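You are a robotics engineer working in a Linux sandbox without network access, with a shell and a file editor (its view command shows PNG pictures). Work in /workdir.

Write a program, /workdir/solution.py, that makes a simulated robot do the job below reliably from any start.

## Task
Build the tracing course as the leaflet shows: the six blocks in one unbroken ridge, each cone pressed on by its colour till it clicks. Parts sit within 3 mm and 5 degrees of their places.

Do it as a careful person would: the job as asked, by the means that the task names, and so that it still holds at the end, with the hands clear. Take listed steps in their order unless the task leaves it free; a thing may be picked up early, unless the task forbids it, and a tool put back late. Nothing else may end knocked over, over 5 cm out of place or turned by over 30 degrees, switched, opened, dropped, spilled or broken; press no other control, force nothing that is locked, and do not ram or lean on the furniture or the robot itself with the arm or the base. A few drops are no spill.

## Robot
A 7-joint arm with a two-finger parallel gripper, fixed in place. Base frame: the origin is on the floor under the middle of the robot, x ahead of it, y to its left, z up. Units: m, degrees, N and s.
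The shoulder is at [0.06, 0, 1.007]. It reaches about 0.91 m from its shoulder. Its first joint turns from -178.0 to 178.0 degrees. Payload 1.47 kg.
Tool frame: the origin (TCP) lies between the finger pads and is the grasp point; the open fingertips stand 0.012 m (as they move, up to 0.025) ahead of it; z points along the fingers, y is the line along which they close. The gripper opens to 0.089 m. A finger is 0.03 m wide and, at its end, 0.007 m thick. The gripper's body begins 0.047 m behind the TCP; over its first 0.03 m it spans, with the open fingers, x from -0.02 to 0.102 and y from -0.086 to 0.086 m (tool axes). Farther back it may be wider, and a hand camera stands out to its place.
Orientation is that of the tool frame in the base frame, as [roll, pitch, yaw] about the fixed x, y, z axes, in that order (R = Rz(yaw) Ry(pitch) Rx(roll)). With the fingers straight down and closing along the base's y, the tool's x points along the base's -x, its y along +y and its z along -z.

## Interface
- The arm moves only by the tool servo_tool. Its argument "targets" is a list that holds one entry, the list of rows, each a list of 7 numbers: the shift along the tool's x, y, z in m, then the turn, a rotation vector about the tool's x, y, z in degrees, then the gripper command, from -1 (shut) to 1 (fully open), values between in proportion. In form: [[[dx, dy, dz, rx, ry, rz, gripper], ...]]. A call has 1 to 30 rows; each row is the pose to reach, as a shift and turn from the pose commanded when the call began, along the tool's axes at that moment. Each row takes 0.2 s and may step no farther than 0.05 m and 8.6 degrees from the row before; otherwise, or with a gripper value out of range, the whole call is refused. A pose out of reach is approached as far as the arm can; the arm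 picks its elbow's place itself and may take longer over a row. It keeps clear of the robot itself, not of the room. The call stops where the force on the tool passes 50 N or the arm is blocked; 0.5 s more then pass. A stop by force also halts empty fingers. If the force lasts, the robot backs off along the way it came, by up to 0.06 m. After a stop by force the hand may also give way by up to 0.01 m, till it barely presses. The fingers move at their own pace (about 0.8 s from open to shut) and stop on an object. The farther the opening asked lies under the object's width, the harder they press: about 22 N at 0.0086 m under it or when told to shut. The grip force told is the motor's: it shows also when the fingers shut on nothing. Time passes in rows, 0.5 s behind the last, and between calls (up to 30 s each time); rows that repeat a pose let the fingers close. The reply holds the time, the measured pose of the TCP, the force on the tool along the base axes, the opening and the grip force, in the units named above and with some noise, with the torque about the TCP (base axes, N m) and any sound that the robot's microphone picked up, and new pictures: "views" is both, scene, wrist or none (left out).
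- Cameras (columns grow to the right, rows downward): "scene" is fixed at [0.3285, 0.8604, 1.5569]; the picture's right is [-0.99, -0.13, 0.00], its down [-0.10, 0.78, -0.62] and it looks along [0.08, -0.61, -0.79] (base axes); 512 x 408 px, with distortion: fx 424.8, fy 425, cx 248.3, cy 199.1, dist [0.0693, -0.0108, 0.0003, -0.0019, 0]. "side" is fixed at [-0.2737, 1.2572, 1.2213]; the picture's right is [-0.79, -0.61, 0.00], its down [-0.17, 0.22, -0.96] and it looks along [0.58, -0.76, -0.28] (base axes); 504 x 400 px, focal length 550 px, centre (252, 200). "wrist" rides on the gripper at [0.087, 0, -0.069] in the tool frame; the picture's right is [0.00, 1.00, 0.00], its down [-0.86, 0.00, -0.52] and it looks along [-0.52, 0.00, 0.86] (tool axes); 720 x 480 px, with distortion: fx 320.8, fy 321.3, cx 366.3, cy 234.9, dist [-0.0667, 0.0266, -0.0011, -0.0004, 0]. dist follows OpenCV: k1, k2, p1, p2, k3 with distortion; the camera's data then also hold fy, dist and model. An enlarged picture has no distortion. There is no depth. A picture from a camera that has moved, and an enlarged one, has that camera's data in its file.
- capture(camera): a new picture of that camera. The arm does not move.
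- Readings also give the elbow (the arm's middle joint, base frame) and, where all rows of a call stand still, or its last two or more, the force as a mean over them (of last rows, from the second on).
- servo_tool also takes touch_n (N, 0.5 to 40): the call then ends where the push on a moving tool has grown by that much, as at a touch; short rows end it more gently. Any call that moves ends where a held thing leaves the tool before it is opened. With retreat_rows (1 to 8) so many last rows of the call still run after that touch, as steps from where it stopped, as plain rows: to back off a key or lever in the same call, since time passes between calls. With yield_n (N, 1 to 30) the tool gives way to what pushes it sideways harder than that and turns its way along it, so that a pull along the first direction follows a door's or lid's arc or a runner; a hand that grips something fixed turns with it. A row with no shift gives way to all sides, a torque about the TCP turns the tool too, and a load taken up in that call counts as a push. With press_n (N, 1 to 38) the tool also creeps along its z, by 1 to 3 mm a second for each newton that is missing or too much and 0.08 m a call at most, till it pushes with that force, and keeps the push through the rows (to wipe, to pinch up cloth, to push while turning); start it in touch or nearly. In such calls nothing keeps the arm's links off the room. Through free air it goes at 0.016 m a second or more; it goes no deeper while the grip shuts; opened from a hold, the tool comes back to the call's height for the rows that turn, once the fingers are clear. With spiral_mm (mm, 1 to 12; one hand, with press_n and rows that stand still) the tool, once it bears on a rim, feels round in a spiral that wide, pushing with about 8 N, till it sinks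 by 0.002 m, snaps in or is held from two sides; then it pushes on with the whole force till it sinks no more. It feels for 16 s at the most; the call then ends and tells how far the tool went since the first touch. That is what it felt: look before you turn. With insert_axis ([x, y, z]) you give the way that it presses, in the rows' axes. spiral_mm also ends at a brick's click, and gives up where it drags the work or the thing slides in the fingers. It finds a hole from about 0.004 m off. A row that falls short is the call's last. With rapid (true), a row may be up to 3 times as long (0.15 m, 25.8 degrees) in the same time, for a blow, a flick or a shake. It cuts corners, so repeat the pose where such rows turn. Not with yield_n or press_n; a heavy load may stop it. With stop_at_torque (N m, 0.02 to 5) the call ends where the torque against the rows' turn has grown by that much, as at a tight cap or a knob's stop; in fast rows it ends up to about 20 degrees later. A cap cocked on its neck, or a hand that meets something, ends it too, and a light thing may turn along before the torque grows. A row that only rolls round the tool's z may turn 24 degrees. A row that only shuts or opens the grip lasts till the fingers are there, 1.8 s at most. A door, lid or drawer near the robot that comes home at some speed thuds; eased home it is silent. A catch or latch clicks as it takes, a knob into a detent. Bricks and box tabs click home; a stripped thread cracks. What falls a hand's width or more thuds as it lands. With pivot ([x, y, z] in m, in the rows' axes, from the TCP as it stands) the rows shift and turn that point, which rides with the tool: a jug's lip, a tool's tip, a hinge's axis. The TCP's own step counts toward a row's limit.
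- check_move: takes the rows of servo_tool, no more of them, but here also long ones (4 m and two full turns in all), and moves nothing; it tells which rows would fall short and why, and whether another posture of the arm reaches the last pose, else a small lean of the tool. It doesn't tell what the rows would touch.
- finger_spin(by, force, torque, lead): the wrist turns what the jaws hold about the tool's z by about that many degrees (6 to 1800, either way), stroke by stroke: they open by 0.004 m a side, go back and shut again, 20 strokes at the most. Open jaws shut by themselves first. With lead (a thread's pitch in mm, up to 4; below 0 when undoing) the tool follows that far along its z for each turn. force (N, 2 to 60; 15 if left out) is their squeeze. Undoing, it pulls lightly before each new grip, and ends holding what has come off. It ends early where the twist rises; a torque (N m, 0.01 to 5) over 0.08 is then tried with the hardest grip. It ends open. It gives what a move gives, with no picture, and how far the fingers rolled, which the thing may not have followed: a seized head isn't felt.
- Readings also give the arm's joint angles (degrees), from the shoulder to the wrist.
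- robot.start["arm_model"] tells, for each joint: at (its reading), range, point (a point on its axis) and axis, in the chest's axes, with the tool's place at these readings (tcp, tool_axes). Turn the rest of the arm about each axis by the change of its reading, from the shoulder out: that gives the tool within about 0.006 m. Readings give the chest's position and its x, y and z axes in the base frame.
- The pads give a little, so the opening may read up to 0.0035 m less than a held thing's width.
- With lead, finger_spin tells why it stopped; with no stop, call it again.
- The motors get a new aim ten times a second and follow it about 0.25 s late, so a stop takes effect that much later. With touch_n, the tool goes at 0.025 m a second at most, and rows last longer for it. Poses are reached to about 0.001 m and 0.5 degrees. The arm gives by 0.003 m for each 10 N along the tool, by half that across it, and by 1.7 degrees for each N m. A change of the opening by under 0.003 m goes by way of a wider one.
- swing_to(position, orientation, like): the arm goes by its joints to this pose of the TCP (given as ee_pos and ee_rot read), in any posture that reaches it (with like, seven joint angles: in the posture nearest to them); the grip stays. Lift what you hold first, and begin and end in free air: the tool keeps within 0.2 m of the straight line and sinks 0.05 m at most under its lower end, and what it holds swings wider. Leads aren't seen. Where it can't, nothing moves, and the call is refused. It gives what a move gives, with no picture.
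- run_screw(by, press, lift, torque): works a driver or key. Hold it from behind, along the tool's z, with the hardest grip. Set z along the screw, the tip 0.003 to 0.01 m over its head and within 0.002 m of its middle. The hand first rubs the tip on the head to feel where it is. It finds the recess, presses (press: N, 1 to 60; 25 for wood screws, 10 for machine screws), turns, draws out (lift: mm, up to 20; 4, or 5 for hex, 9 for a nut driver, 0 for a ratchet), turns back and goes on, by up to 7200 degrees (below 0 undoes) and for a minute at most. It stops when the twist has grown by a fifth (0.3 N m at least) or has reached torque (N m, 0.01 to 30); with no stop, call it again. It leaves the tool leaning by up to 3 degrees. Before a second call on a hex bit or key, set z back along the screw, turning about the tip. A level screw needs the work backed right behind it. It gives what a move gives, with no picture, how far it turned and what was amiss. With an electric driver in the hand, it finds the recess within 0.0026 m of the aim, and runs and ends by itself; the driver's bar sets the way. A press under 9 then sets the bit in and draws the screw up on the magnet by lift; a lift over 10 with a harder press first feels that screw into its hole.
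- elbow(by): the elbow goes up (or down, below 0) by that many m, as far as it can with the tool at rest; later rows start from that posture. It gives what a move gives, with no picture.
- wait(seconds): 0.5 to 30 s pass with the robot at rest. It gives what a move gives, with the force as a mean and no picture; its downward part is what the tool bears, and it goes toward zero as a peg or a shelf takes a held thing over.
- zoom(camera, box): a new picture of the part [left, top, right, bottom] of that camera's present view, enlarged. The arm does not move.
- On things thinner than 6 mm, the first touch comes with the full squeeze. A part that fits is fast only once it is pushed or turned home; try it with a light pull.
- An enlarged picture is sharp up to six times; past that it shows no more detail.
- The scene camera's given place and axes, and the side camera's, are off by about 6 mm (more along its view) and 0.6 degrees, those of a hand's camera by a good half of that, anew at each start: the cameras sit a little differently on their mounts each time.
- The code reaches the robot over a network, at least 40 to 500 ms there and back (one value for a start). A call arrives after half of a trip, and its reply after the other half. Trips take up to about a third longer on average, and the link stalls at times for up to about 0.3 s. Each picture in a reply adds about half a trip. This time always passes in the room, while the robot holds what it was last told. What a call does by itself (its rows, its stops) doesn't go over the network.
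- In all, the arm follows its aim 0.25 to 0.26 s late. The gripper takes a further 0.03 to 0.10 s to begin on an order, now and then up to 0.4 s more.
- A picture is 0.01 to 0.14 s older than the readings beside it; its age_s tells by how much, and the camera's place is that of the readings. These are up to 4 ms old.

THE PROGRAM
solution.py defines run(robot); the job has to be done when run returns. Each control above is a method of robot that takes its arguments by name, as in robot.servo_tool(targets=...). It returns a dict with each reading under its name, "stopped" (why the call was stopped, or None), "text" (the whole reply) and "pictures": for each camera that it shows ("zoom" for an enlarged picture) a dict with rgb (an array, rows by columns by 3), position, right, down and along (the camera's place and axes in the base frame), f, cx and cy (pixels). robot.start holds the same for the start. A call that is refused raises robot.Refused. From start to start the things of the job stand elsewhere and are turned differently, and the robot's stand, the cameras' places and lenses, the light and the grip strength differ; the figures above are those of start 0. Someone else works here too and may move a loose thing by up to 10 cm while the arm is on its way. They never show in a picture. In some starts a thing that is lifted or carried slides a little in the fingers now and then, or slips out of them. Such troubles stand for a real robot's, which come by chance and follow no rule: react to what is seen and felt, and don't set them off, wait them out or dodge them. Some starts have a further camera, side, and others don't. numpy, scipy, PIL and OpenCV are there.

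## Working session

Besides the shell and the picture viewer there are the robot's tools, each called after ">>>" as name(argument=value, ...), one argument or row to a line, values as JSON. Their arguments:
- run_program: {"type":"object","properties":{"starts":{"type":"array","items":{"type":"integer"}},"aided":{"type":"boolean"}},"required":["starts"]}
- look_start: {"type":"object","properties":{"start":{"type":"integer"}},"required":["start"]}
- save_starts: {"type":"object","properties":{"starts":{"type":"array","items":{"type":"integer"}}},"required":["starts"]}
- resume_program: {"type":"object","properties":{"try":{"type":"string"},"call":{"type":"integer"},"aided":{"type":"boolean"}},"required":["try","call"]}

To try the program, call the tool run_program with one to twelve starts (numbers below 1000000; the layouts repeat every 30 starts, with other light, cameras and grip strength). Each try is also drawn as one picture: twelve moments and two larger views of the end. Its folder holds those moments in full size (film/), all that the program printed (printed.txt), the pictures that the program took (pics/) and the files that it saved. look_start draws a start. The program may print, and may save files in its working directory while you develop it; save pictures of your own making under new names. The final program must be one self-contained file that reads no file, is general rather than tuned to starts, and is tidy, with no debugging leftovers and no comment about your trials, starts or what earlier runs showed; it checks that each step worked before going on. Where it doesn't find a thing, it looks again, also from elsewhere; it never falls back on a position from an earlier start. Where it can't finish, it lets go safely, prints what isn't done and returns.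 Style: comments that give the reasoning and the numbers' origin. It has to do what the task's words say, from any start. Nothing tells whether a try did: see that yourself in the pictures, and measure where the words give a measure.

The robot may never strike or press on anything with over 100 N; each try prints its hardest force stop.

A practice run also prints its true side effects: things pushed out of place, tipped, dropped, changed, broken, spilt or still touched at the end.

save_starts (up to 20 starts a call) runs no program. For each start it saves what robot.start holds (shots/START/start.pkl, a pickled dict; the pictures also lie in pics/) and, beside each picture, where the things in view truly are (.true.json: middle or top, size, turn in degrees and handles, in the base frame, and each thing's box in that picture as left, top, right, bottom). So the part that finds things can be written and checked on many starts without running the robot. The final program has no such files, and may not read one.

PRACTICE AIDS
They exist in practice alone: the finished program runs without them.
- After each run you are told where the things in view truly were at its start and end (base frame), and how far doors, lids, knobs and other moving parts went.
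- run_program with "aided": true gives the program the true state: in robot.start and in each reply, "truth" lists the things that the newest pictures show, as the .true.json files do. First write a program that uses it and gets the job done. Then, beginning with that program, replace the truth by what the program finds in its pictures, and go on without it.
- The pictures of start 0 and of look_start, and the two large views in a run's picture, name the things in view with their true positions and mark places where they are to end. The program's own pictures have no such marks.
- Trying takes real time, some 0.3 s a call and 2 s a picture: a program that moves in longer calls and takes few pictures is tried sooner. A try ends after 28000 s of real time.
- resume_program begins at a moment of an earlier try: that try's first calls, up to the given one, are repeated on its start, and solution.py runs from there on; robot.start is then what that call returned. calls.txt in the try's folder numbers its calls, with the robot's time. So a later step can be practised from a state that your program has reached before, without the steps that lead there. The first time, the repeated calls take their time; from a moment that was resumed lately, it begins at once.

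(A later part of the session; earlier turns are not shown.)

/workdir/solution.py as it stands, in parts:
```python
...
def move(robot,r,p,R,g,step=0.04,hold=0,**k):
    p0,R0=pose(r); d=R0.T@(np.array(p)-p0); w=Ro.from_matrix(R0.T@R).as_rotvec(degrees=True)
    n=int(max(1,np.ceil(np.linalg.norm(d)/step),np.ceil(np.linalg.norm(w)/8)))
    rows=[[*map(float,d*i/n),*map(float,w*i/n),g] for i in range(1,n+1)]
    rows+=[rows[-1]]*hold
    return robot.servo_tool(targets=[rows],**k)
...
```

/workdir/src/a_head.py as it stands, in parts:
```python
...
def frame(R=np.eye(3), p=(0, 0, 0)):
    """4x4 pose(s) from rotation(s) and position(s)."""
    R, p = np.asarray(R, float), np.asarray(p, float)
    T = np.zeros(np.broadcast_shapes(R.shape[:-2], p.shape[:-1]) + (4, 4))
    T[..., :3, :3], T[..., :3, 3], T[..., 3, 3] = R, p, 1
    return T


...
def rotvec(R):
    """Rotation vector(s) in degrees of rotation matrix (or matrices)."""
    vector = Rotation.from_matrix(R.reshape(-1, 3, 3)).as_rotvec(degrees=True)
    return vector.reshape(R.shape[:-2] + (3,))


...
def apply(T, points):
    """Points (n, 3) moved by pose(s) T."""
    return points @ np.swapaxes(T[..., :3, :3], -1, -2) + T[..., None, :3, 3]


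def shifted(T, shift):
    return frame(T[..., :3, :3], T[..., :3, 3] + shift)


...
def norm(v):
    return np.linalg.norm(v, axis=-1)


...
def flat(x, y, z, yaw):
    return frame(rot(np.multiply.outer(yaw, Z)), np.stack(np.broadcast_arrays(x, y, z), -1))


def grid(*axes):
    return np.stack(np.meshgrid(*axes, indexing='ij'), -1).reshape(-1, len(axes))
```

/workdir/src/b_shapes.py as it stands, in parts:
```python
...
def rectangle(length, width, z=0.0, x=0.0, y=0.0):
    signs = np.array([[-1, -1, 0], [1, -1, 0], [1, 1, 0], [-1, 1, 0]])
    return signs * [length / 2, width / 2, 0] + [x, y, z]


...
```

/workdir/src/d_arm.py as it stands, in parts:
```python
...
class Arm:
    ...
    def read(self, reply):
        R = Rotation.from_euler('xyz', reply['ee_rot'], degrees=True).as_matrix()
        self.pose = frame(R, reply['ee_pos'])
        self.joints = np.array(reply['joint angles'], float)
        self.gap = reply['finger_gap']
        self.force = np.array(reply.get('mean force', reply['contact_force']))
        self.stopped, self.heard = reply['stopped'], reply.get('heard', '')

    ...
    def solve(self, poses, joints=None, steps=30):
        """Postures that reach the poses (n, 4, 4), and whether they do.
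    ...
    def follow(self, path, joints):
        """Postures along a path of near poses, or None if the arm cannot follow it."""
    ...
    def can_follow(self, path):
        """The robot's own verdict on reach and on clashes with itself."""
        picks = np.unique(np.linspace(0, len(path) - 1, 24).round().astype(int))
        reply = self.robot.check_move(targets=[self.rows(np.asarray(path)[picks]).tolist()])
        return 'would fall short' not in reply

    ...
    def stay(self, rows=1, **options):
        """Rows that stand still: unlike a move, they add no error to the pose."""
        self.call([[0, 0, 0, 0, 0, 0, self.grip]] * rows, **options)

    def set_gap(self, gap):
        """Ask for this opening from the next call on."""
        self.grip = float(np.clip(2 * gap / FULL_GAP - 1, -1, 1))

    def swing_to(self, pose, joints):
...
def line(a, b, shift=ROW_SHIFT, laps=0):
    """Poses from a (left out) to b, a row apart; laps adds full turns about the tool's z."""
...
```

View /workdir/w/m_scene0.png

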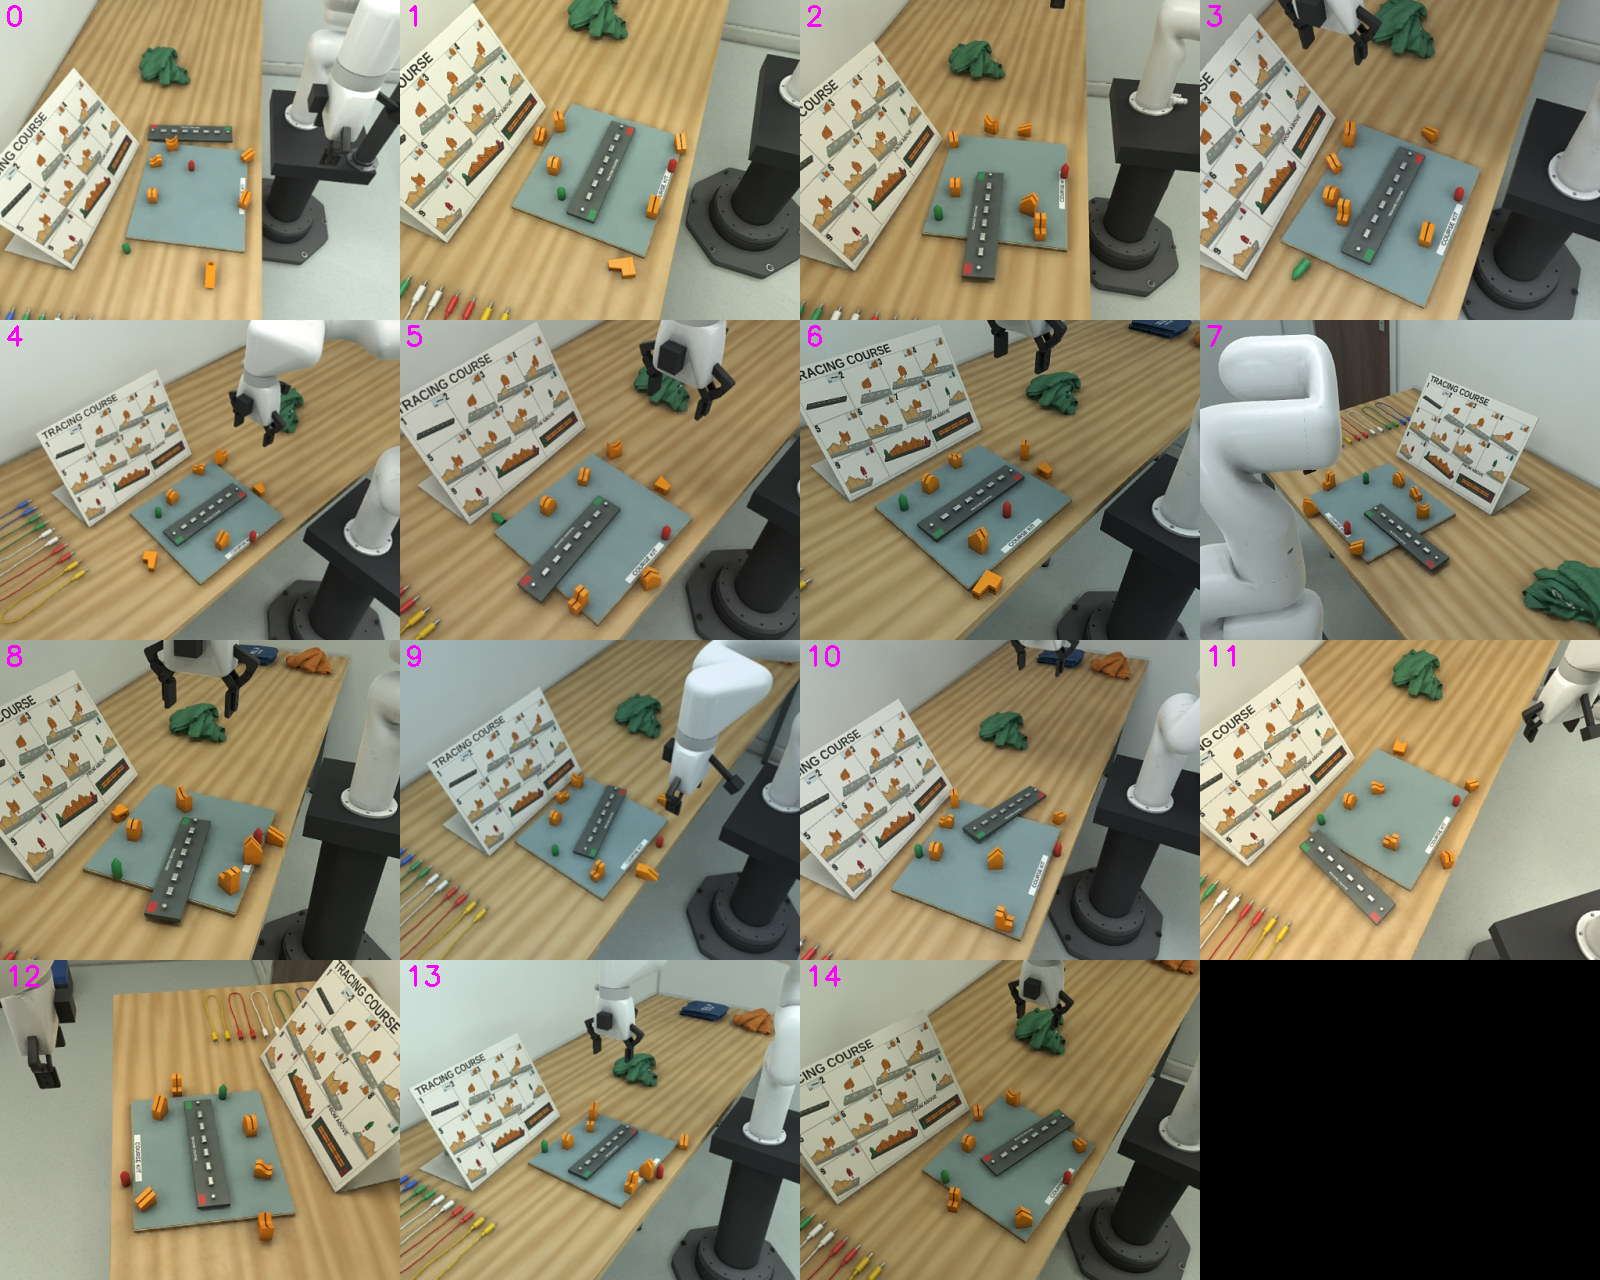

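```bash
cd /workdir && python3 -c "
import pickle,json,numpy as np
for i in range(30):
    s=pickle.load(open(f'shots/{i}/start.pkl','rb'))
    T={}
    for c in ('scene','wrist','side'):
        try:
            for t in json.load(open(f'shots/{i}/pics/000_{c}.true.json'))['things']: T[t['name']]=t
        except FileNotFoundError: pass
    b=T.get('course kit board'); l=T.get('course leaflet')
    print(i,s['chest position'],s['ee_pos'],s['ee_rot'],np.round(s['joint angles']),b and (b['centre'],b['yaw']),l and (l['centre'],l['yaw'],l['size']))
"
```

```text
0 [0.0003, -0.0001, 1.0072] [0.1318, 0.4121, 1.078] [180.0, 0.0, 180.0] [  80.  -12.    0.  111.    0.   80. -100.] ([0.4, 0.35, 0.746], -90.0) None
1 [-0.0002, -0.0001, 1.007] [0.3699, 0.1268, 1.1002] [180.0, 0.0, 180.0] [  70.  -35.  -33.  120.  -18.   90. -138.] None None
2 [-0.0001, 0.0001, 1.007] [0.3739, 0.119, 1.0933] [-180.0, 0.0, -180.0] [  73.  -37.  -36.  121.  -20.   90. -138.] None None
3 [-0.0001, -0.0001, 1.0069] [0.2117, -0.4833, 1.0671] [-180.0, 0.0, -179.9] [-72.   5.  -0.  94.   0.  80. 107.] ([0.289, -0.36, 0.746], 178.0) ([0.335, -0.649, 0.873], -176.0, [0.42, 0.193, 0.265])
4 [-0.0001, 0.0001, 1.0071] [0.2535, -0.2951, 1.0519] [-180.0, 0.0, -180.0] [-57. -25.   0. 127.   0.  78. 123.] ([0.35, -0.35, 0.746], -180.0) None
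5 [0.0001, -0.0003, 1.0069] [0.3759, -0.2698, 1.0729] [180.0, 0.0, -180.0] [-36. -12.  -4. 113.  -1.  80. 140.] ([0.5, -0.35, 0.746], -180.0) None
6 [0.0001, -0.0, 1.007] [0.2671, -0.3104, 1.0782] [-180.0, 0.0, -180.0] [-57. -20.   0. 119.   0.  81. 124.] ([0.356, -0.353, 0.746], -180.0) ([0.338, -0.66, 0.873], 180.0, [0.42, 0.193, 0.265])
7 [0.0001, -0.0001, 1.0069] [0.2756, 0.4064, 0.998] [180.0, 0.0, -180.0] [  61.   -3.    1.  115.    0.   68. -118.] ([0.494, 0.405, 0.746], -89.0) None
8 [0.0001, 0.0001, 1.0069] [0.4337, -0.2957, 1.0888] [-180.0, 0.0, 180.0] [-38.  -0.  -1.  97.   0.  83. 142.] ([0.35, -0.35, 0.746], -180.0) None
9 [-0.0, 0.0003, 1.007] [0.2099, 0.4664, 1.0582] [-180.0, 0.0, 180.0] [  71.    2.    1.  100.    0.   78. -108.] ([0.458, 0.456, 0.746], -91.0) None
10 [-0.0001, -0.0001, 1.007] [0.1306, -0.3474, 1.097] [180.0, 0.0, 180.0] [-77. -24.  -1. 119.  -0.  85. 102.] None None
11 [0.0001, -0.0, 1.007] [0.4614, 0.0037, 1.0013] [-180.0, 0.0, 180.0] [  82.  -43.  -63.  123.  -38.   82. -147.] ([0.51, 0.356, 0.746], -48.0) None
12 [0.0002, 0.0001, 1.007] [0.1469, 0.5081, 1.0279] [-180.0, 0.0, 180.0] [  80.    7.    0.   98.    0.   75. -100.] ([0.4, 0.5, 0.746], -90.0) None
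13 [-0.0001, 0.0, 1.0069] [0.3891, -0.3656, 1.0473] [-180.0, 0.0, 180.0] [-72.   3.  24. 101.  -1.  77. 133.] ([0.432, -0.355, 0.746], 179.0) ([0.556, -0.671, 0.873], -176.0, [0.42, 0.193, 0.265])
14 [-0.0, 0.0001, 1.0069] [0.1372, -0.4235, 0.9951] [-179.9, 0.0, 180.0] [-78.  -8.  -1. 122.  -0.  67. 100.] ([0.383, -0.345, 0.746], 176.0) None
15 [-0.0, -0.0002, 1.0071] [0.1473, 0.3787, 1.0045] [-180.0, 0.0, -180.0] [  78.  -17.   -0.  128.   -0.   69. -103.] ([0.45, 0.399, 0.746], -90.0) None
16 [0.0002, 0.0001, 1.0069] [0.4855, -0.021, 1.0383] [-179.9, 0.0, -180.0] [  84.  -40.  -66.  114.  -36.   86. -153.] None None
17 [-0.0, -0.0, 1.007] [0.3149, -0.2969, 1.0065] [-180.0, 0.0, 180.0] [-49. -16.  -0. 127.  -0.  69. 131.] ([0.327, -0.351, 0.746], 179.0) ([0.387, -0.655, 0.873], 176.0, [0.42, 0.193, 0.265])
18 [-0.0, 0.0, 1.007] [0.4581, -0.0667, 1.0263] [180.0, 0.0, -180.0] [-95. -47.  62. 119.  40.  88. 135.] ([0.35, -0.336, 0.746], 179.0) None
19 [-0.0, 0.0001, 1.0072] [0.3855, 0.2446, 1.0654] [-180.0, 0.0, 180.0] [  46.  -14.   -8.  115.   -2.   79. -141.] ([0.499, 0.304, 0.746], -89.0) None
20 [-0.0001, 0.0, 1.007] [0.4604, 0.047, 1.0287] [-180.0, 0.0, -180.0] [  90.  -44.  -62.  119.  -38.   87. -140.] ([0.45, 0.35, 0.746], -90.0) None
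21 [-0.0002, 0.0, 1.0069] [0.0281, 0.3612, 1.0672] [180.0, 0.0, -180.0] [ 95. -23.   0. 123.   0.  80. -85.] None None
22 [-0.0001, -0.0002, 1.007] [0.4162, -0.1374, 1.0263] [180.0, 0.0, 180.0] [-36. -19.  13. 126.   4.  73. 155.] ([0.3, -0.35, 0.746], -180.0) None
23 [0.0001, -0.0002, 1.007] [0.2873, -0.2984, 1.0514] [180.0, 0.0, 180.0] [-53. -20.  -0. 123.   0.  77. 127.] ([0.3, -0.35, 0.746], 180.0) ([0.338, -0.672, 0.873], -173.0, [0.42, 0.193, 0.265])
24 [-0.0, 0.0003, 1.007] [0.258, -0.2512, 1.0756] [180.0, 0.0, 180.0] [-52. -31.   0. 128.   0.  83. 128.] ([0.5, -0.35, 0.746], 180.0) None
25 [0.0001, -0.0, 1.007] [0.3755, 0.3308, 1.0767] [-180.0, 0.0, -180.0] [  46.   -4.    0.  104.    0.   81. -134.] ([0.45, 0.4, 0.746], -90.0) None
26 [0.0002, 0.0001, 1.007] [0.4591, -0.0606, 1.0524] [-180.0, 0.0, -179.9] [-95. -46.  60. 115.  39.  92. 136.] None None
27 [-0.0001, -0.0, 1.007] [0.3526, 0.2997, 1.0968] [179.9, 0.1, -179.9] [  43.  -11.    2.  108.    0.   84. -135.] ([0.464, 0.29, 0.746], -93.0) None
28 [-0.0001, -0.0002, 1.0069] [0.2667, 0.2613, 1.0171] [180.0, 0.0, 180.0] [  51.  -28.    0.  135.    0.   73. -128.] ([0.434, 0.456, 0.746], -87.0) None
29 [-0.0002, -0.0, 1.0071] [0.2514, 0.4325, 0.9937] [180.0, 0.0, -180.0] [  64.   -0.    2.  113.    0.   68. -114.] ([0.455, 0.427, 0.746], -90.0) None
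```

```bash
cd /workdir && cat > src/c1_views.py <<'EOF'


# ---------------------------------------------------------------- pictures

def chroma(rgb):
    """log(R/G) and log(G/B): shade changes neither. The 4 tames the grain in the dark."""
    log = np.log(rgb + 4.0)
    return log[..., 0] - log[..., 1], log[..., 1] - log[..., 2]


def white_balance(rgb):
    """Gains that give the bench's wood the colour it has under neutral light."""
    u, v = chroma(rgb)
    wood = (u > 0) & (v > 0.15) & (abs(u + v - 0.75) < 0.45) & (rgb[..., 1] > 70)
    if wood.mean() < 0.02:
        return np.ones(3)
    return np.exp([0.2 - np.median(u[wood]), 0, np.median(v[wood]) - 0.37]) * (
        150 / np.median(rgb[wood][:, 1]))


class View:
    """A white-balanced picture, its colour masks and its camera."""

    def __init__(self, picture, gains, hand=None):
        self.rgb = (picture['rgb'] * gains).astype(np.float32)
        axes = np.transpose([picture['right'], picture['down'], picture['along']])
        self.told = frame(Rotation.from_matrix(axes).as_matrix(), picture['position'])
        self.camera = self.told     # calibration puts the true pose here
        self.f = np.array([picture['f'], picture.get('fy', picture['f'])])
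        self.centre = np.array([picture['cx'], picture['cy']])
        self.dist = picture.get('dist', np.zeros(5))
        self.size = np.array(self.rgb.shape[1::-1])
        self.hand = hand            # the hand's shape and its pose in the told camera's frame
        soft = cv2.GaussianBlur(self.rgb, (0, 0), 0.7)
        (u, v), light = chroma(soft), soft[..., 1]
        grey = (abs(u) < 0.25) & (abs(v) < 0.17)
        self.masks = {
            'orange': (u > 0.28) & (v > 0.67),
            'green': (u < -0.35) & (v > 0),
            'red': (u > 0.6) & (v < 0.57),
            'wood': (abs(u - 0.2) < 0.13) & (abs(v - 0.39) < 0.18),
            'blue': grey & (u < -0.07) & (light > 95),
            'dark': grey & (u > -0.09) & (light < 110),
            'white': grey & (u > -0.03) & (light > 130)}

    def local(self, points):
        return (points - self.camera[:3, 3]) @ self.camera[:3, :3]

    def project(self, points):
        """Pixels of points (..., 3); far outside the picture for those out of view."""
        q = self.local(points)
        xy = q[..., :2] / np.maximum(q[..., 2:], 1e-4)
        r2 = np.sum(xy ** 2, -1, keepdims=True)
        k1, k2, p1, p2 = self.dist[:4]
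        p = np.array([p2, p1])
        bent = xy * (1 + k1 * r2 + k2 * r2 ** 2 + 2 * xy @ p[:, None]) + r2 * p
        return np.where(r2 < 3, bent * self.f + self.centre, -1e3)

    def contains(self, pixels, margin=0):
        return np.all((pixels >= margin) & (pixels <= self.size - 1 - margin), -1)

    def cover(self, things, grow=0):
        """Mask of the pixels that these (shape, pose) pairs cover."""
        mask = np.zeros(self.size[::-1], np.uint8)
        for shape, pose in things:
            for corners in shape.pieces:
                pixels = self.project(apply(pose, corners))
                pixels = pixels[pixels[:, 0] != -1e3]
                if len(pixels) > 2:
                    hull = cv2.convexHull(np.int32(np.round(pixels * 16)))
                    cv2.fillConvexPoly(mask, hull, 1, shift=4)
        return cv2.dilate(mask, np.ones((2 * grow + 1,) * 2, np.uint8)) > 0

    def fingers(self):
        return [(self.hand[0], self.told @ self.hand[1])] if self.hand else []


def sample(image, pixels, border=0.0):
    """Bilinear values of an image at pixels (..., 2)."""
    count = pixels[..., 0].size
    padded = np.zeros((count // 1024 + 1, 1024, 2), np.float32)     # remap takes 2-d maps
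    padded.reshape(-1, 2)[:count] = pixels.reshape(-1, 2)
    values = cv2.remap(image.astype(np.float32, copy=False), padded, None, cv2.INTER_LINEAR,
                       borderMode=cv2.BORDER_CONSTANT, borderValue=border)
    return values.reshape((-1,) + image.shape[2:])[:count].reshape(
        pixels.shape[:-1] + image.shape[2:])


class Plan:
    """The views' masks laid onto a level square and averaged, for finding flat things."""

    def __init__(self, views, middle, half, cell):
        ticks = np.arange(-half, half + cell / 2, cell)
        self.points = (grid(ticks, ticks, [0]) + middle).reshape(len(ticks), len(ticks), 3)
        self.cell, self.maps, seen = cell, {}, 1e-3
        for view in views:
            pixels = view.project(self.points)
            clear = ~view.cover(view.fingers(), 12)
            seen = seen + sample(clear, pixels)
            for name, mask in view.masks.items():
                self.maps[name] = self.maps.get(name, 0) + sample(mask & clear, pixels)
        self.maps = {name: np.float32(total / seen) for name, total in self.maps.items()}

    def search(self, pattern, yaws):
        """The best pose and score of a pattern, a list of (weights by mask, points)."""
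        reach = int(max(norm(points).max() for _, points in pattern) / self.cell) + 2
        layers = [sum(weight * self.maps[name] for name, weight in weights.items())
                  for weights, _ in pattern]
        best = None, -np.inf
        for yaw in yaws:
            score = 0
            for layer, (_, points) in zip(layers, pattern):
                cells = np.round(points @ rot(yaw * Z)[:2, :2].T / self.cell).astype(int) + reach
                kernel = np.zeros((2 * reach + 1,) * 2, np.float32)
                np.add.at(kernel, tuple(cells.T), 1 / len(cells))
                score = score + cv2.filter2D(layer, -1, kernel, borderType=cv2.BORDER_CONSTANT)
            at = np.unravel_index(score.argmax(), score.shape)
            if score[at] > best[1]:
                best = flat(*self.points[at], yaw), float(score[at])
        return best


def area(length, width, x=0.0, y=0.0, rim=None):
    """Points that fill a rectangle or, with rim, a band that wide round it."""
    half = np.array([length, width]) / 2
    points = grid(*[np.arange(-h + MM, h, 2 * MM) for h in half + (rim or 0)])
    return (points[np.any(abs(points) > half, 1)] if rim else points) + [x, y]


def search_board(plan):
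    """Blue-grey with wood all round; the floor, of like colour, has no such rim."""
    return plan.search([({'blue': 0.5, 'wood': -0.5}, area(BOARD_LENGTH, BOARD_WIDTH)),
                        ({'wood': 0.5}, area(BOARD_LENGTH, BOARD_WIDTH, rim=30 * MM))],
                       np.arange(0, 180, 4))


def search_base(plan):
    """A dark bar with a green and a red patch, and no more dark round it."""
    return plan.search([({'dark': 0.6}, area(BASE_LENGTH, BASE_WIDTH)),
                        ({'dark': -0.6}, area(BASE_LENGTH, BASE_WIDTH, rim=16 * MM)),
                        ({'green': 0.2}, area(22 * MM, 14 * MM, -PIN_X, -22 * MM)),
                        ({'red': 0.2}, area(22 * MM, 14 * MM, PIN_X, -22 * MM))],
                       np.arange(0, 360, 3))


def search_leaflet(plan):
    """The sheet's foot: paper behind it, none before it, and wood past both ends."""
    ends = [area(30 * MM, 30 * MM, side * (LEAFLET_WIDTH / 2 + 25 * MM)) for side in (-1, 1)]
    return plan.search([({'white': 0.6, 'wood': -0.3}, area(LEAFLET_WIDTH, 24 * MM, y=12 * MM)),
                        ({'white': -0.3, 'wood': 0.2}, area(LEAFLET_WIDTH, 24 * MM, y=-12 * MM)),
                        ({'wood': 0.1}, ends[0]), ({'wood': 0.1}, ends[1])],
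                       np.arange(0, 360, 4))
EOF
cat > w/lib.py <<'EOF'
import glob, pickle, json, time, sys, os
_src=''.join(open(f).read() for f in sorted(glob.glob('/workdir/src/*.py')))
open('/workdir/w/_all.py','w').write(_src)
exec(compile(_src,'/workdir/w/_all.py','exec'))
np.set_printoptions(precision=4,suppress=True,linewidth=180)
def montage(ims,cols,name):
    h=max(i.shape[0] for i in ims); w=max(i.shape[1] for i in ims)
    rows=-(-len(ims)//cols); M=np.zeros((rows*h,cols*w,3),np.uint8)
    for k,i in enumerate(ims): M[k//cols*h:k//cols*h+i.shape[0],k%cols*w:k%cols*w+i.shape[1]]=np.clip(i,0,255)
    cv2.imwrite(name,M[...,::-1])
COL=dict(orange=(255,140,0),green=(0,200,0),red=(255,0,0),wood=(120,90,40),blue=(80,140,255),dark=(90,0,120),white=(255,255,255))
def labelimg(masks):
    im=0
    for k,m in masks.items(): im=im+np.float32(m)[...,None]*np.array(COL[k])
    return np.clip(im,0,255).astype(np.uint8)
EOF
cat > w/t1.py <<'EOF'
from lib import *
ims=[]
for i in range(30):
    s=pickle.load(open(f'/workdir/shots/{i}/start.pkl','rb'))
    p=s['pictures']['scene']; v=View(p,white_balance(p['rgb']))
    t=time.time()
    plan=Plan([v],[0.06,0,0.75],0.9,0.01)
    pose,sc=search_board(plan)
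    T={}
    for c in ('scene','wrist','side'):
        try:
            for x in json.load(open(f'/workdir/shots/{i}/pics/000_{c}.true.json'))['things']: T[x['name']]=x
        except FileNotFoundError: pass
    b=T.get('course kit board')
    print(i,pose[:3,3],round(rotvec(pose[:3,:3])[2]),round(sc,2),b and (b['centre'],b['yaw']),round(time.time()-t,2))
    im=labelimg(v.masks); cv2.polylines(im,[np.int32(v.project(apply(pose,rectangle(.33,.31))))],True,(255,0,255),2)
    ims.append(cv2.resize(im,(320,256)))
montage(ims,6,'/workdir/w/m.png')
EOF
cd w && python3 t1.py
```

```text
0 [0.4  0.35 0.75] 88 0.81 ([0.4, 0.35, 0.746], -90.0) 0.44
1 [0.5  0.4  0.75] 84 0.77 None 0.41
2 [0.46 0.39 0.75] 92 0.77 None 0.4
3 [ 0.3  -0.36  0.75] 0 0.77 ([0.289, -0.36, 0.746], 178.0) 0.41
4 [ 0.35 -0.35  0.75] 0 0.77 ([0.35, -0.35, 0.746], -180.0) 0.66
5 [ 0.5  -0.35  0.75] 0 0.77 ([0.5, -0.35, 0.746], -180.0) 0.48
6 [ 0.35 -0.36  0.75] 0 0.78 ([0.356, -0.353, 0.746], -180.0) 0.37
7 [0.5  0.41 0.75] 92 0.72 ([0.494, 0.405, 0.746], -89.0) 0.35
8 [ 0.36 -0.35  0.75] 0 0.73 ([0.35, -0.35, 0.746], -180.0) 0.35
9 [0.47 0.45 0.75] 92 0.71 ([0.458, 0.456, 0.746], -91.0) 0.35
10 [ 0.48 -0.35  0.75] 4 0.77 None 0.41
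11 [0.51 0.36 0.75] 132 0.8 ([0.51, 0.356, 0.746], -48.0) 0.43
12 [0.41 0.51 0.75] 92 0.76 ([0.4, 0.5, 0.746], -90.0) 0.33
13 [ 0.41 -0.38  0.75] 0 0.68 ([0.432, -0.355, 0.746], 179.0) 0.48
14 [ 0.39 -0.35  0.75] 176 0.72 ([0.383, -0.345, 0.746], 176.0) 0.4
15 [0.45 0.39 0.75] 88 0.74 ([0.45, 0.399, 0.746], -90.0) 0.35
16 [0.46 0.34 0.75] 92 0.74 None 0.35
17 [ 0.33 -0.35  0.75] 0 0.78 ([0.327, -0.351, 0.746], 179.0) 0.38
18 [ 0.34 -0.33  0.75] 0 0.75 ([0.35, -0.336, 0.746], 179.0) 0.36
19 [0.49 0.29 0.75] 92 0.73 ([0.499, 0.304, 0.746], -89.0) 0.36
20 [0.46 0.34 0.75] 88 0.69 ([0.45, 0.35, 0.746], -90.0) 0.49
21 [0.45 0.46 0.75] 88 0.74 None 0.42
22 [ 0.29 -0.34  0.75] 0 0.72 ([0.3, -0.35, 0.746], -180.0) 0.42
23 [ 0.31 -0.35  0.75] 0 0.82 ([0.3, -0.35, 0.746], 180.0) 0.49
24 [ 0.49 -0.36  0.75] 0 0.74 ([0.5, -0.35, 0.746], 180.0) 0.41
25 [0.45 0.42 0.75] 92 0.71 ([0.45, 0.4, 0.746], -90.0) 0.42
26 [0.45 0.37 0.75] 92 0.73 None 0.42
27 [0.46 0.27 0.75] 88 0.71 ([0.464, 0.29, 0.746], -93.0) 0.43
28 [0.43 0.46 0.75] 92 0.74 ([0.434, 0.456, 0.746], -87.0) 0.42
29 [0.44 0.43 0.75] 88 0.72 ([0.455, 0.427, 0.746], -90.0) 0.42
```

View /workdir/w/m.png

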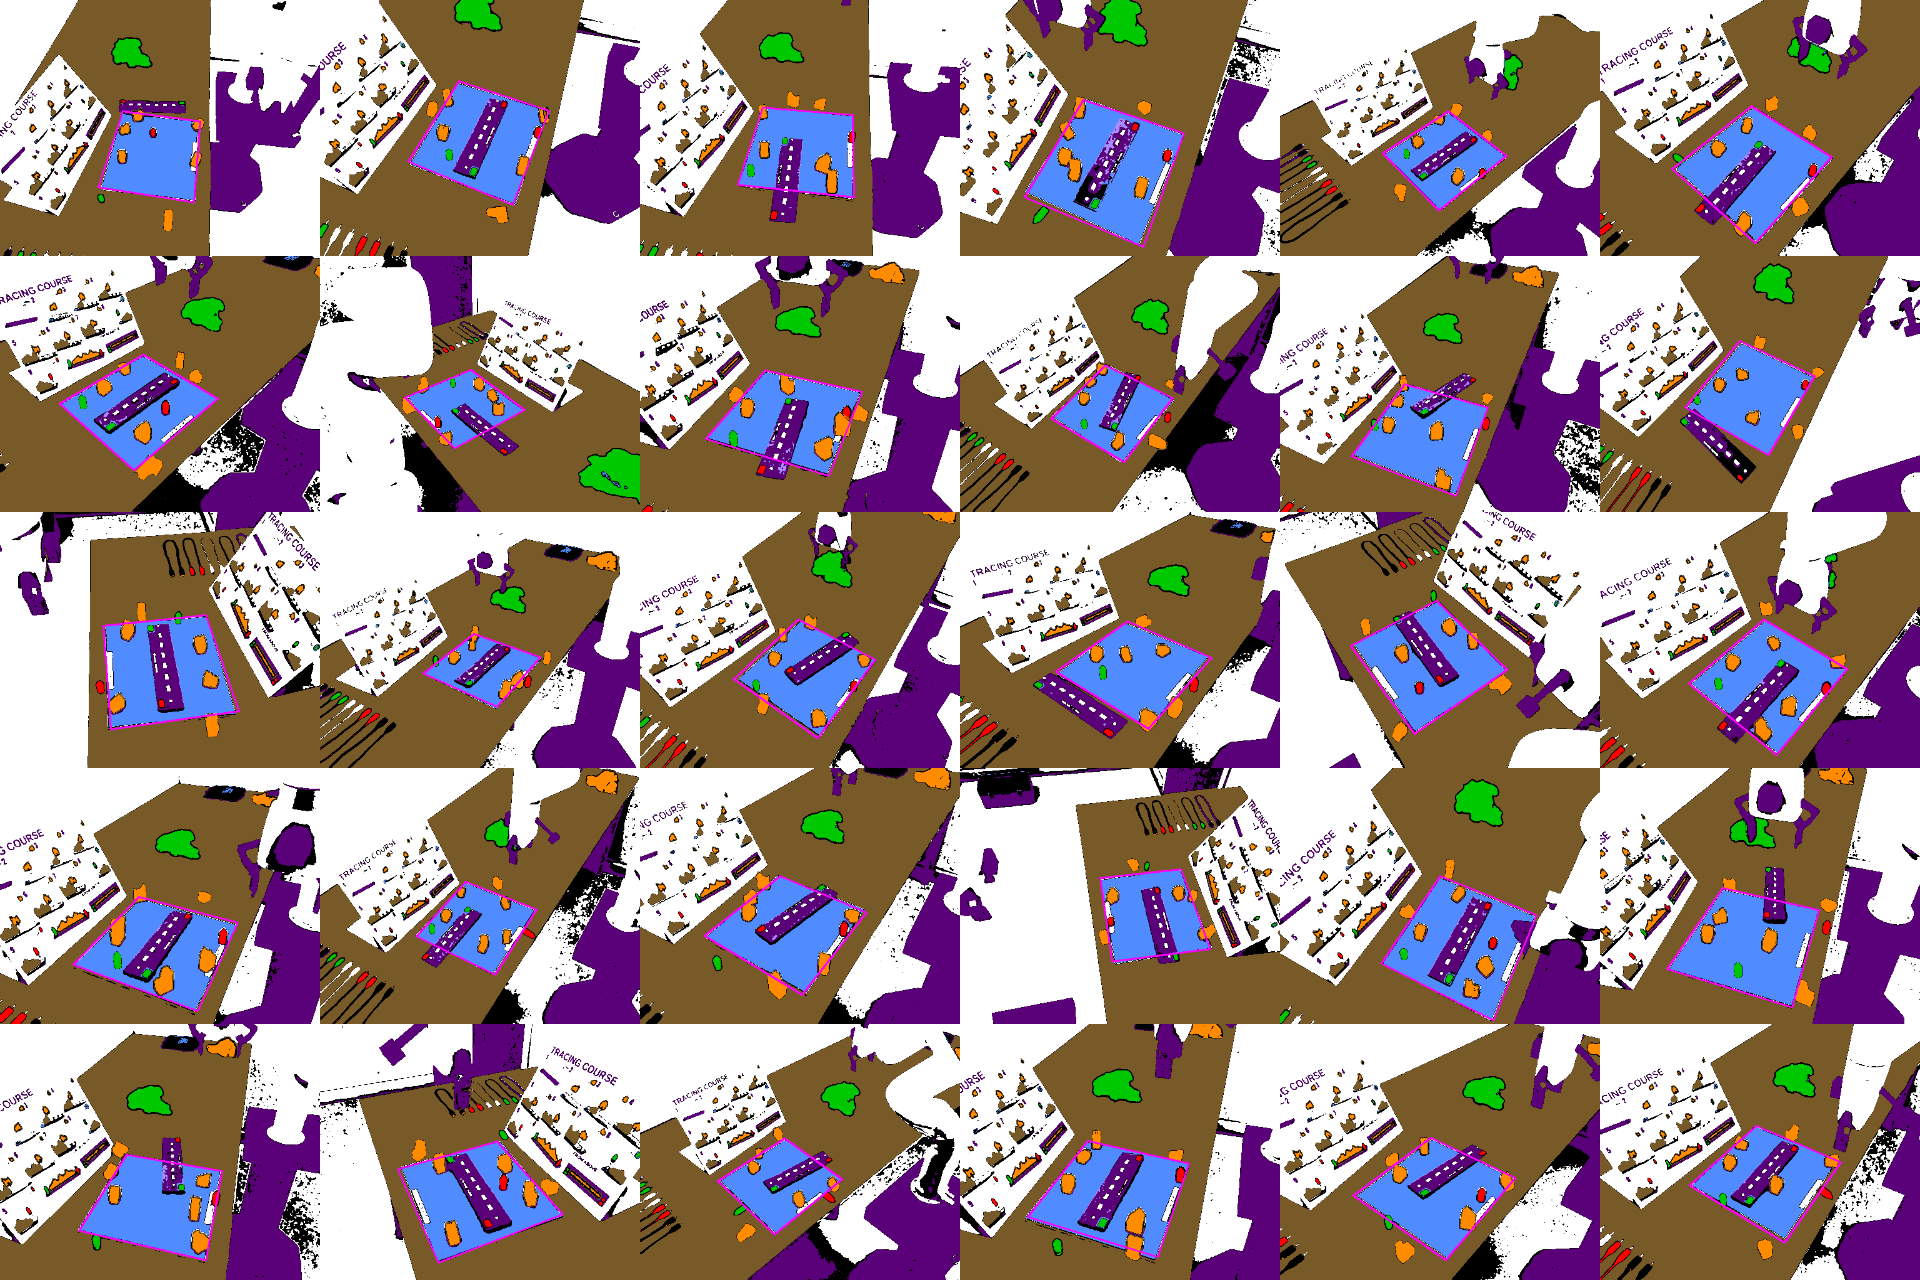

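```bash
cd /workdir && cat > w/collect_main.py <<'EOF'

import pickle
BENCH=0.74
def camera_pose(target, heading, slant, distance):
    h = rot(heading * Z) @ X
    along = h * np.sin(np.radians(slant)) - Z * np.cos(np.radians(slant))
    right = np.cross(h, -Z)
    return frame(np.c_[right, np.cross(along, right), along], target - distance * along)

def run(robot):
    arm=Arm(robot)
    s=robot.start; p=s['pictures']['scene']; v=View(p,white_balance(p['rgb']))
    w=View(s['pictures']['wrist'],np.ones(3))
    mount=inv(arm.pose)@w.told
    board,sc=search_board(Plan([v],[0.06,0,0.75],0.9,0.01))
    mid=board[:3,3]; out=mid-arm.shoulder; az=np.degrees(np.arctan2(out[1],out[0]))
    D=[dict(s)]
    arm.set_gap(0.0)
    arm.move(shifted(arm.pose,Z*max(0.005,1.08-arm.pose[2,3])))
    sense=np.sign(arm.joints[6])
    for j7,slants,h in ((135,(28,20,36),0.38),(45,(28,20,12),0.38),(0,(0,),0.52),(-45,(28,20,12),0.38),(-135,(28,20,36),0.38)):
        for slant in slants:
            pose=camera_pose(mid,az+180-sense*j7,slant,h/np.cos(np.radians(slant)))@inv(mount)
            pose[2,3]=max(pose[2,3],BENCH+0.32)
            q,ok=arm.solve(pose[None])
            if ok[0]: break
        for laps in (0,1,-1):
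            path=line(arm.pose,pose,laps=laps)
            qs=arm.follow(path,arm.joints)
            if qs is not None: break
        print(j7,slant,ok,np.round(q[0]),laps,None if qs is None else np.round(qs[-1]),arm.can_follow(path))
        if qs is None: arm.swing_to(pose,q[0]); arm.stay(views='wrist')
        else: arm.run(path)
        r=robot.capture(camera='wrist')
        print('  ',np.round(arm.joints),np.round((arm.pose[:3,3]-pose[:3,3])*1000,1),arm.stopped,r.get('time_s'),list(r.keys()))
        r=dict(r); r['tool']=arm.pose; r['gap']=arm.gap
        D.append(r)
    pickle.dump(D,open('D.pkl','wb'))
EOF
cat src/*.py w/collect_main.py > solution.py
```

```text
(no output)
```

>>> run_program(
  starts=[0,11],
  aided=true,
)

```text
start 0: the program ran to its end; ended at 18 s after 16 calls; force stops 0; side effects: none; picture: runs/010_start0/film.png
truly, at the start (base frame, m): course base middle [0.436, 0.131, 0.751], turned 6.0 degrees; ramp block middle [0.248, 0.218, 0.769], turned -143.0 degrees; arch block middle [0.505, 0.392, 0.775], turned -82.0 degrees; step block middle [0.326, 0.582, 0.754], turned 93.0 degrees; hollow block middle [0.483, 0.206, 0.777], turned 18.0 degrees; peak block middle [0.251, 0.378, 0.781], turned 66.0 degrees; wave block middle [0.521, 0.274, 0.769], turned 17.0 degrees; start cone middle [0.542, 0.545, 0.762], turned -115.0 degrees; finish cone middle [0.412, 0.278, 0.774], turned -16.0 degrees; course kit board middle [0.4, 0.35, 0.746], turned -90.0 degrees
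truly, at the end (base frame, m): course base middle [0.436, 0.131, 0.751], turned 6.0 degrees; ramp block middle [0.248, 0.218, 0.769], turned -143.0 degrees; arch block middle [0.505, 0.392, 0.775], turned -82.0 degrees; step block middle [0.326, 0.582, 0.754], turned 93.0 degrees; hollow block middle [0.483, 0.206, 0.777], turned 18.0 degrees; peak block middle [0.251, 0.378, 0.781], turned 66.0 degrees; wave block middle [0.521, 0.274, 0.769], turned 17.0 degrees; start cone middle [0.542, 0.545, 0.762], turned -115.0 degrees; finish cone middle [0.412, 0.278, 0.774], turned -16.0 degrees; course kit board middle [0.4, 0.35, 0.746], turned -90.0 degrees; course leaflet middle [0.719, 0.387, 0.873], turned -99.0 degrees
135 28 [ True] [  56.  -11.   -0.  114.    3.   80. -125.] 0 [  67.  -12.   -9.  114.    1.   80. -123.] True
   [  70.  -12.  -13.  113.    0.   80. -123.] [ 0.4 -0.5  0.9] None None ['stopped', 'text', 'taken', 'truth', 'pictures']
45 28 [ True] [ 53.  18.   0.  79.   2.  80. -38.] 0 [ 56.  18.  -3.  79.   3.  80. -38.] True
   [ 68.  20. -19.  78.   8.  81. -42.] [-0.7  1.5 -0.5] None None ['stopped', 'text', 'taken', 'truth', 'pictures']
0 0 [ True] [ 46. -28.  -0. 123.   0.  54.  -0.] 0 [ 52. -28.  -5. 123.  -4.  54.   3.] True
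   [ 64. -29. -14. 124. -11.  54.   8.] [-0.6  0.1 -1.6] None None ['stopped', 'text', 'taken', 'truth', 'pictures']
-45 28 [ True] [38. 18. -0. 79. -2. 80. 38.] 0 [44. 18. -7. 79.  0. 80. 36.] True
   [ 54.  20. -21.  78.   5.  81.  33.] [-0.4 -1.2 -0.3] None None ['stopped', 'text', 'taken', 'truth', 'pictures']
-135 28 [ True] [ 35. -12.   0. 114.  -3.  80. 125.] 0 [ 37. -12.  -2. 114.  -3.  80. 126.] True
   [ 63. -13. -24. 114.  -8.  80. 130.] [ 0.4  1.4 -0.5] None None ['stopped', 'text', 'taken', 'truth', 'pictures']

start 11: the program ran to its end; ended at 17 s after 16 calls; force stops 0; side effects: none; picture: runs/010_start11/film.png
truly, at the start (base frame, m): course base middle [0.368, 0.514, 0.757], turned -150.0 degrees; ramp block middle [0.52, 0.113, 0.757], turned 105.0 degrees; arch block middle [0.56, 0.457, 0.775], turned -40.0 degrees; step block middle [0.41, 0.387, 0.777], turned -130.0 degrees; hollow block middle [0.717, 0.264, 0.751], turned -122.0 degrees; peak block middle [0.33, 0.267, 0.769], turned -5.0 degrees; wave block middle [0.58, 0.373, 0.769], turned -99.0 degrees; start cone middle [0.527, 0.542, 0.774], turned -53.0 degrees; finish cone middle [0.476, 0.181, 0.774], turned 65.0 degrees; course kit board middle [0.51, 0.356, 0.746], turned -48.0 degrees
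truly, at the end (base frame, m): course base middle [0.368, 0.514, 0.757], turned -150.0 degrees; ramp block middle [0.52, 0.113, 0.757], turned 105.0 degrees; arch block middle [0.56, 0.457, 0.775], turned -40.0 degrees; step block middle [0.41, 0.387, 0.777], turned -130.0 degrees; hollow block middle [0.717, 0.264, 0.751], turned -122.0 degrees; peak block middle [0.33, 0.267, 0.769], turned -5.0 degrees; wave block middle [0.58, 0.373, 0.769], turned -99.0 degrees; start cone middle [0.527, 0.542, 0.774], turned -53.0 degrees; finish cone middle [0.476, 0.181, 0.774], turned 65.0 degrees; course kit board middle [0.51, 0.356, 0.746], turned -48.0 degrees
135 28 [ True] [  47.    5.    0.   95.    3.   82. -127.] 0 [  55.    5.   -8.   95.    3.   82. -127.] True
   [ 105.   10.  -64.   96.   12.   83. -134.] [-0.  -2.4 -2.2] None None ['stopped', 'text', 'taken', 'truth', 'pictures']
45 20 [ True] [ 40.  24.   1.  73.   8.  75. -44.] 0 [ 45.  24.  -6.  73.  11.  76. -46.] True
   [ 81.  39. -66.  70.  44.  86. -62.] [0.5 1.9 0. ] None None ['stopped', 'text', 'taken', 'truth', 'pictures']
0 0 [ True] [ 39. -11.   0. 107.  -0.  52.   0.] 0 [ 59. -11. -18. 107.  -5.  52.   4.] True
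   [ 134.   34. -119.  105.   45.   65.  -29.] [-0.  -1.6  0.9] None None ['stopped', 'text', 'taken', 'truth', 'pictures']
-45 20 [ True] [38. 24. -1. 72. -8. 75. 45.] 0 [ 63.  28. -37.  72.  10.  76.  35.] True
   [ 81.  47. -80.  70.  43.  86.  19.] [ 0.1  0.1 -1.3] None None ['stopped', 'text', 'taken', 'truth', 'pictures']
-135 28 [ True] [ 30.   5.  -0.  95.  -3.  82. 127.] 0 [ 39.   5.  -9.  95.  -2.  82. 126.] True
   [  96.   52. -104.   92.   48.  100.   91.] [-1.   1.6 -0.2] None None ['stopped', 'text', 'taken', 'truth', 'pictures']
```

```bash
cd /workdir && ls runs runs/010_start11 && cat runs/010_start11/calls.txt | cut -c1-200 && python3 -c "
import pickle
D=pickle.load(open('runs/010_start11/D.pkl','rb'))
print(D[1]['text'][:300]); print(D[1]['taken']); print([t['name'] for t in D[1]['truth']])
"
```

```text
runs:
003_start0
004_start0
005_start12
006_start12
007_start12
008_start4
009_start4
010_start0
010_start11

runs/010_start11:
D.pkl
calls.txt
film
film.png
pics
printed.txt
solution.py
1 1.6 s servo_tool
2 1.8 s check_move
3 4.7 s servo_tool
4 4.8 s capture
5 5.1 s check_move
6 8.3 s servo_tool
7 8.4 s capture
8 8.6 s check_move
9 10.8 s servo_tool
10 10.9 s capture
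11 11.1 s check_move
12 13.3 s servo_tool
13 13.4 s capture
14 13.6 s check_move
15 16.8 s servo_tool
16 16.9 s capture
taken

['course base', 'ramp block', 'arch block', 'step block', 'hollow block', 'peak block', 'wave block', 'start cone', 'finish cone', 'course kit board', 'course leaflet', 'yellow plug']
```

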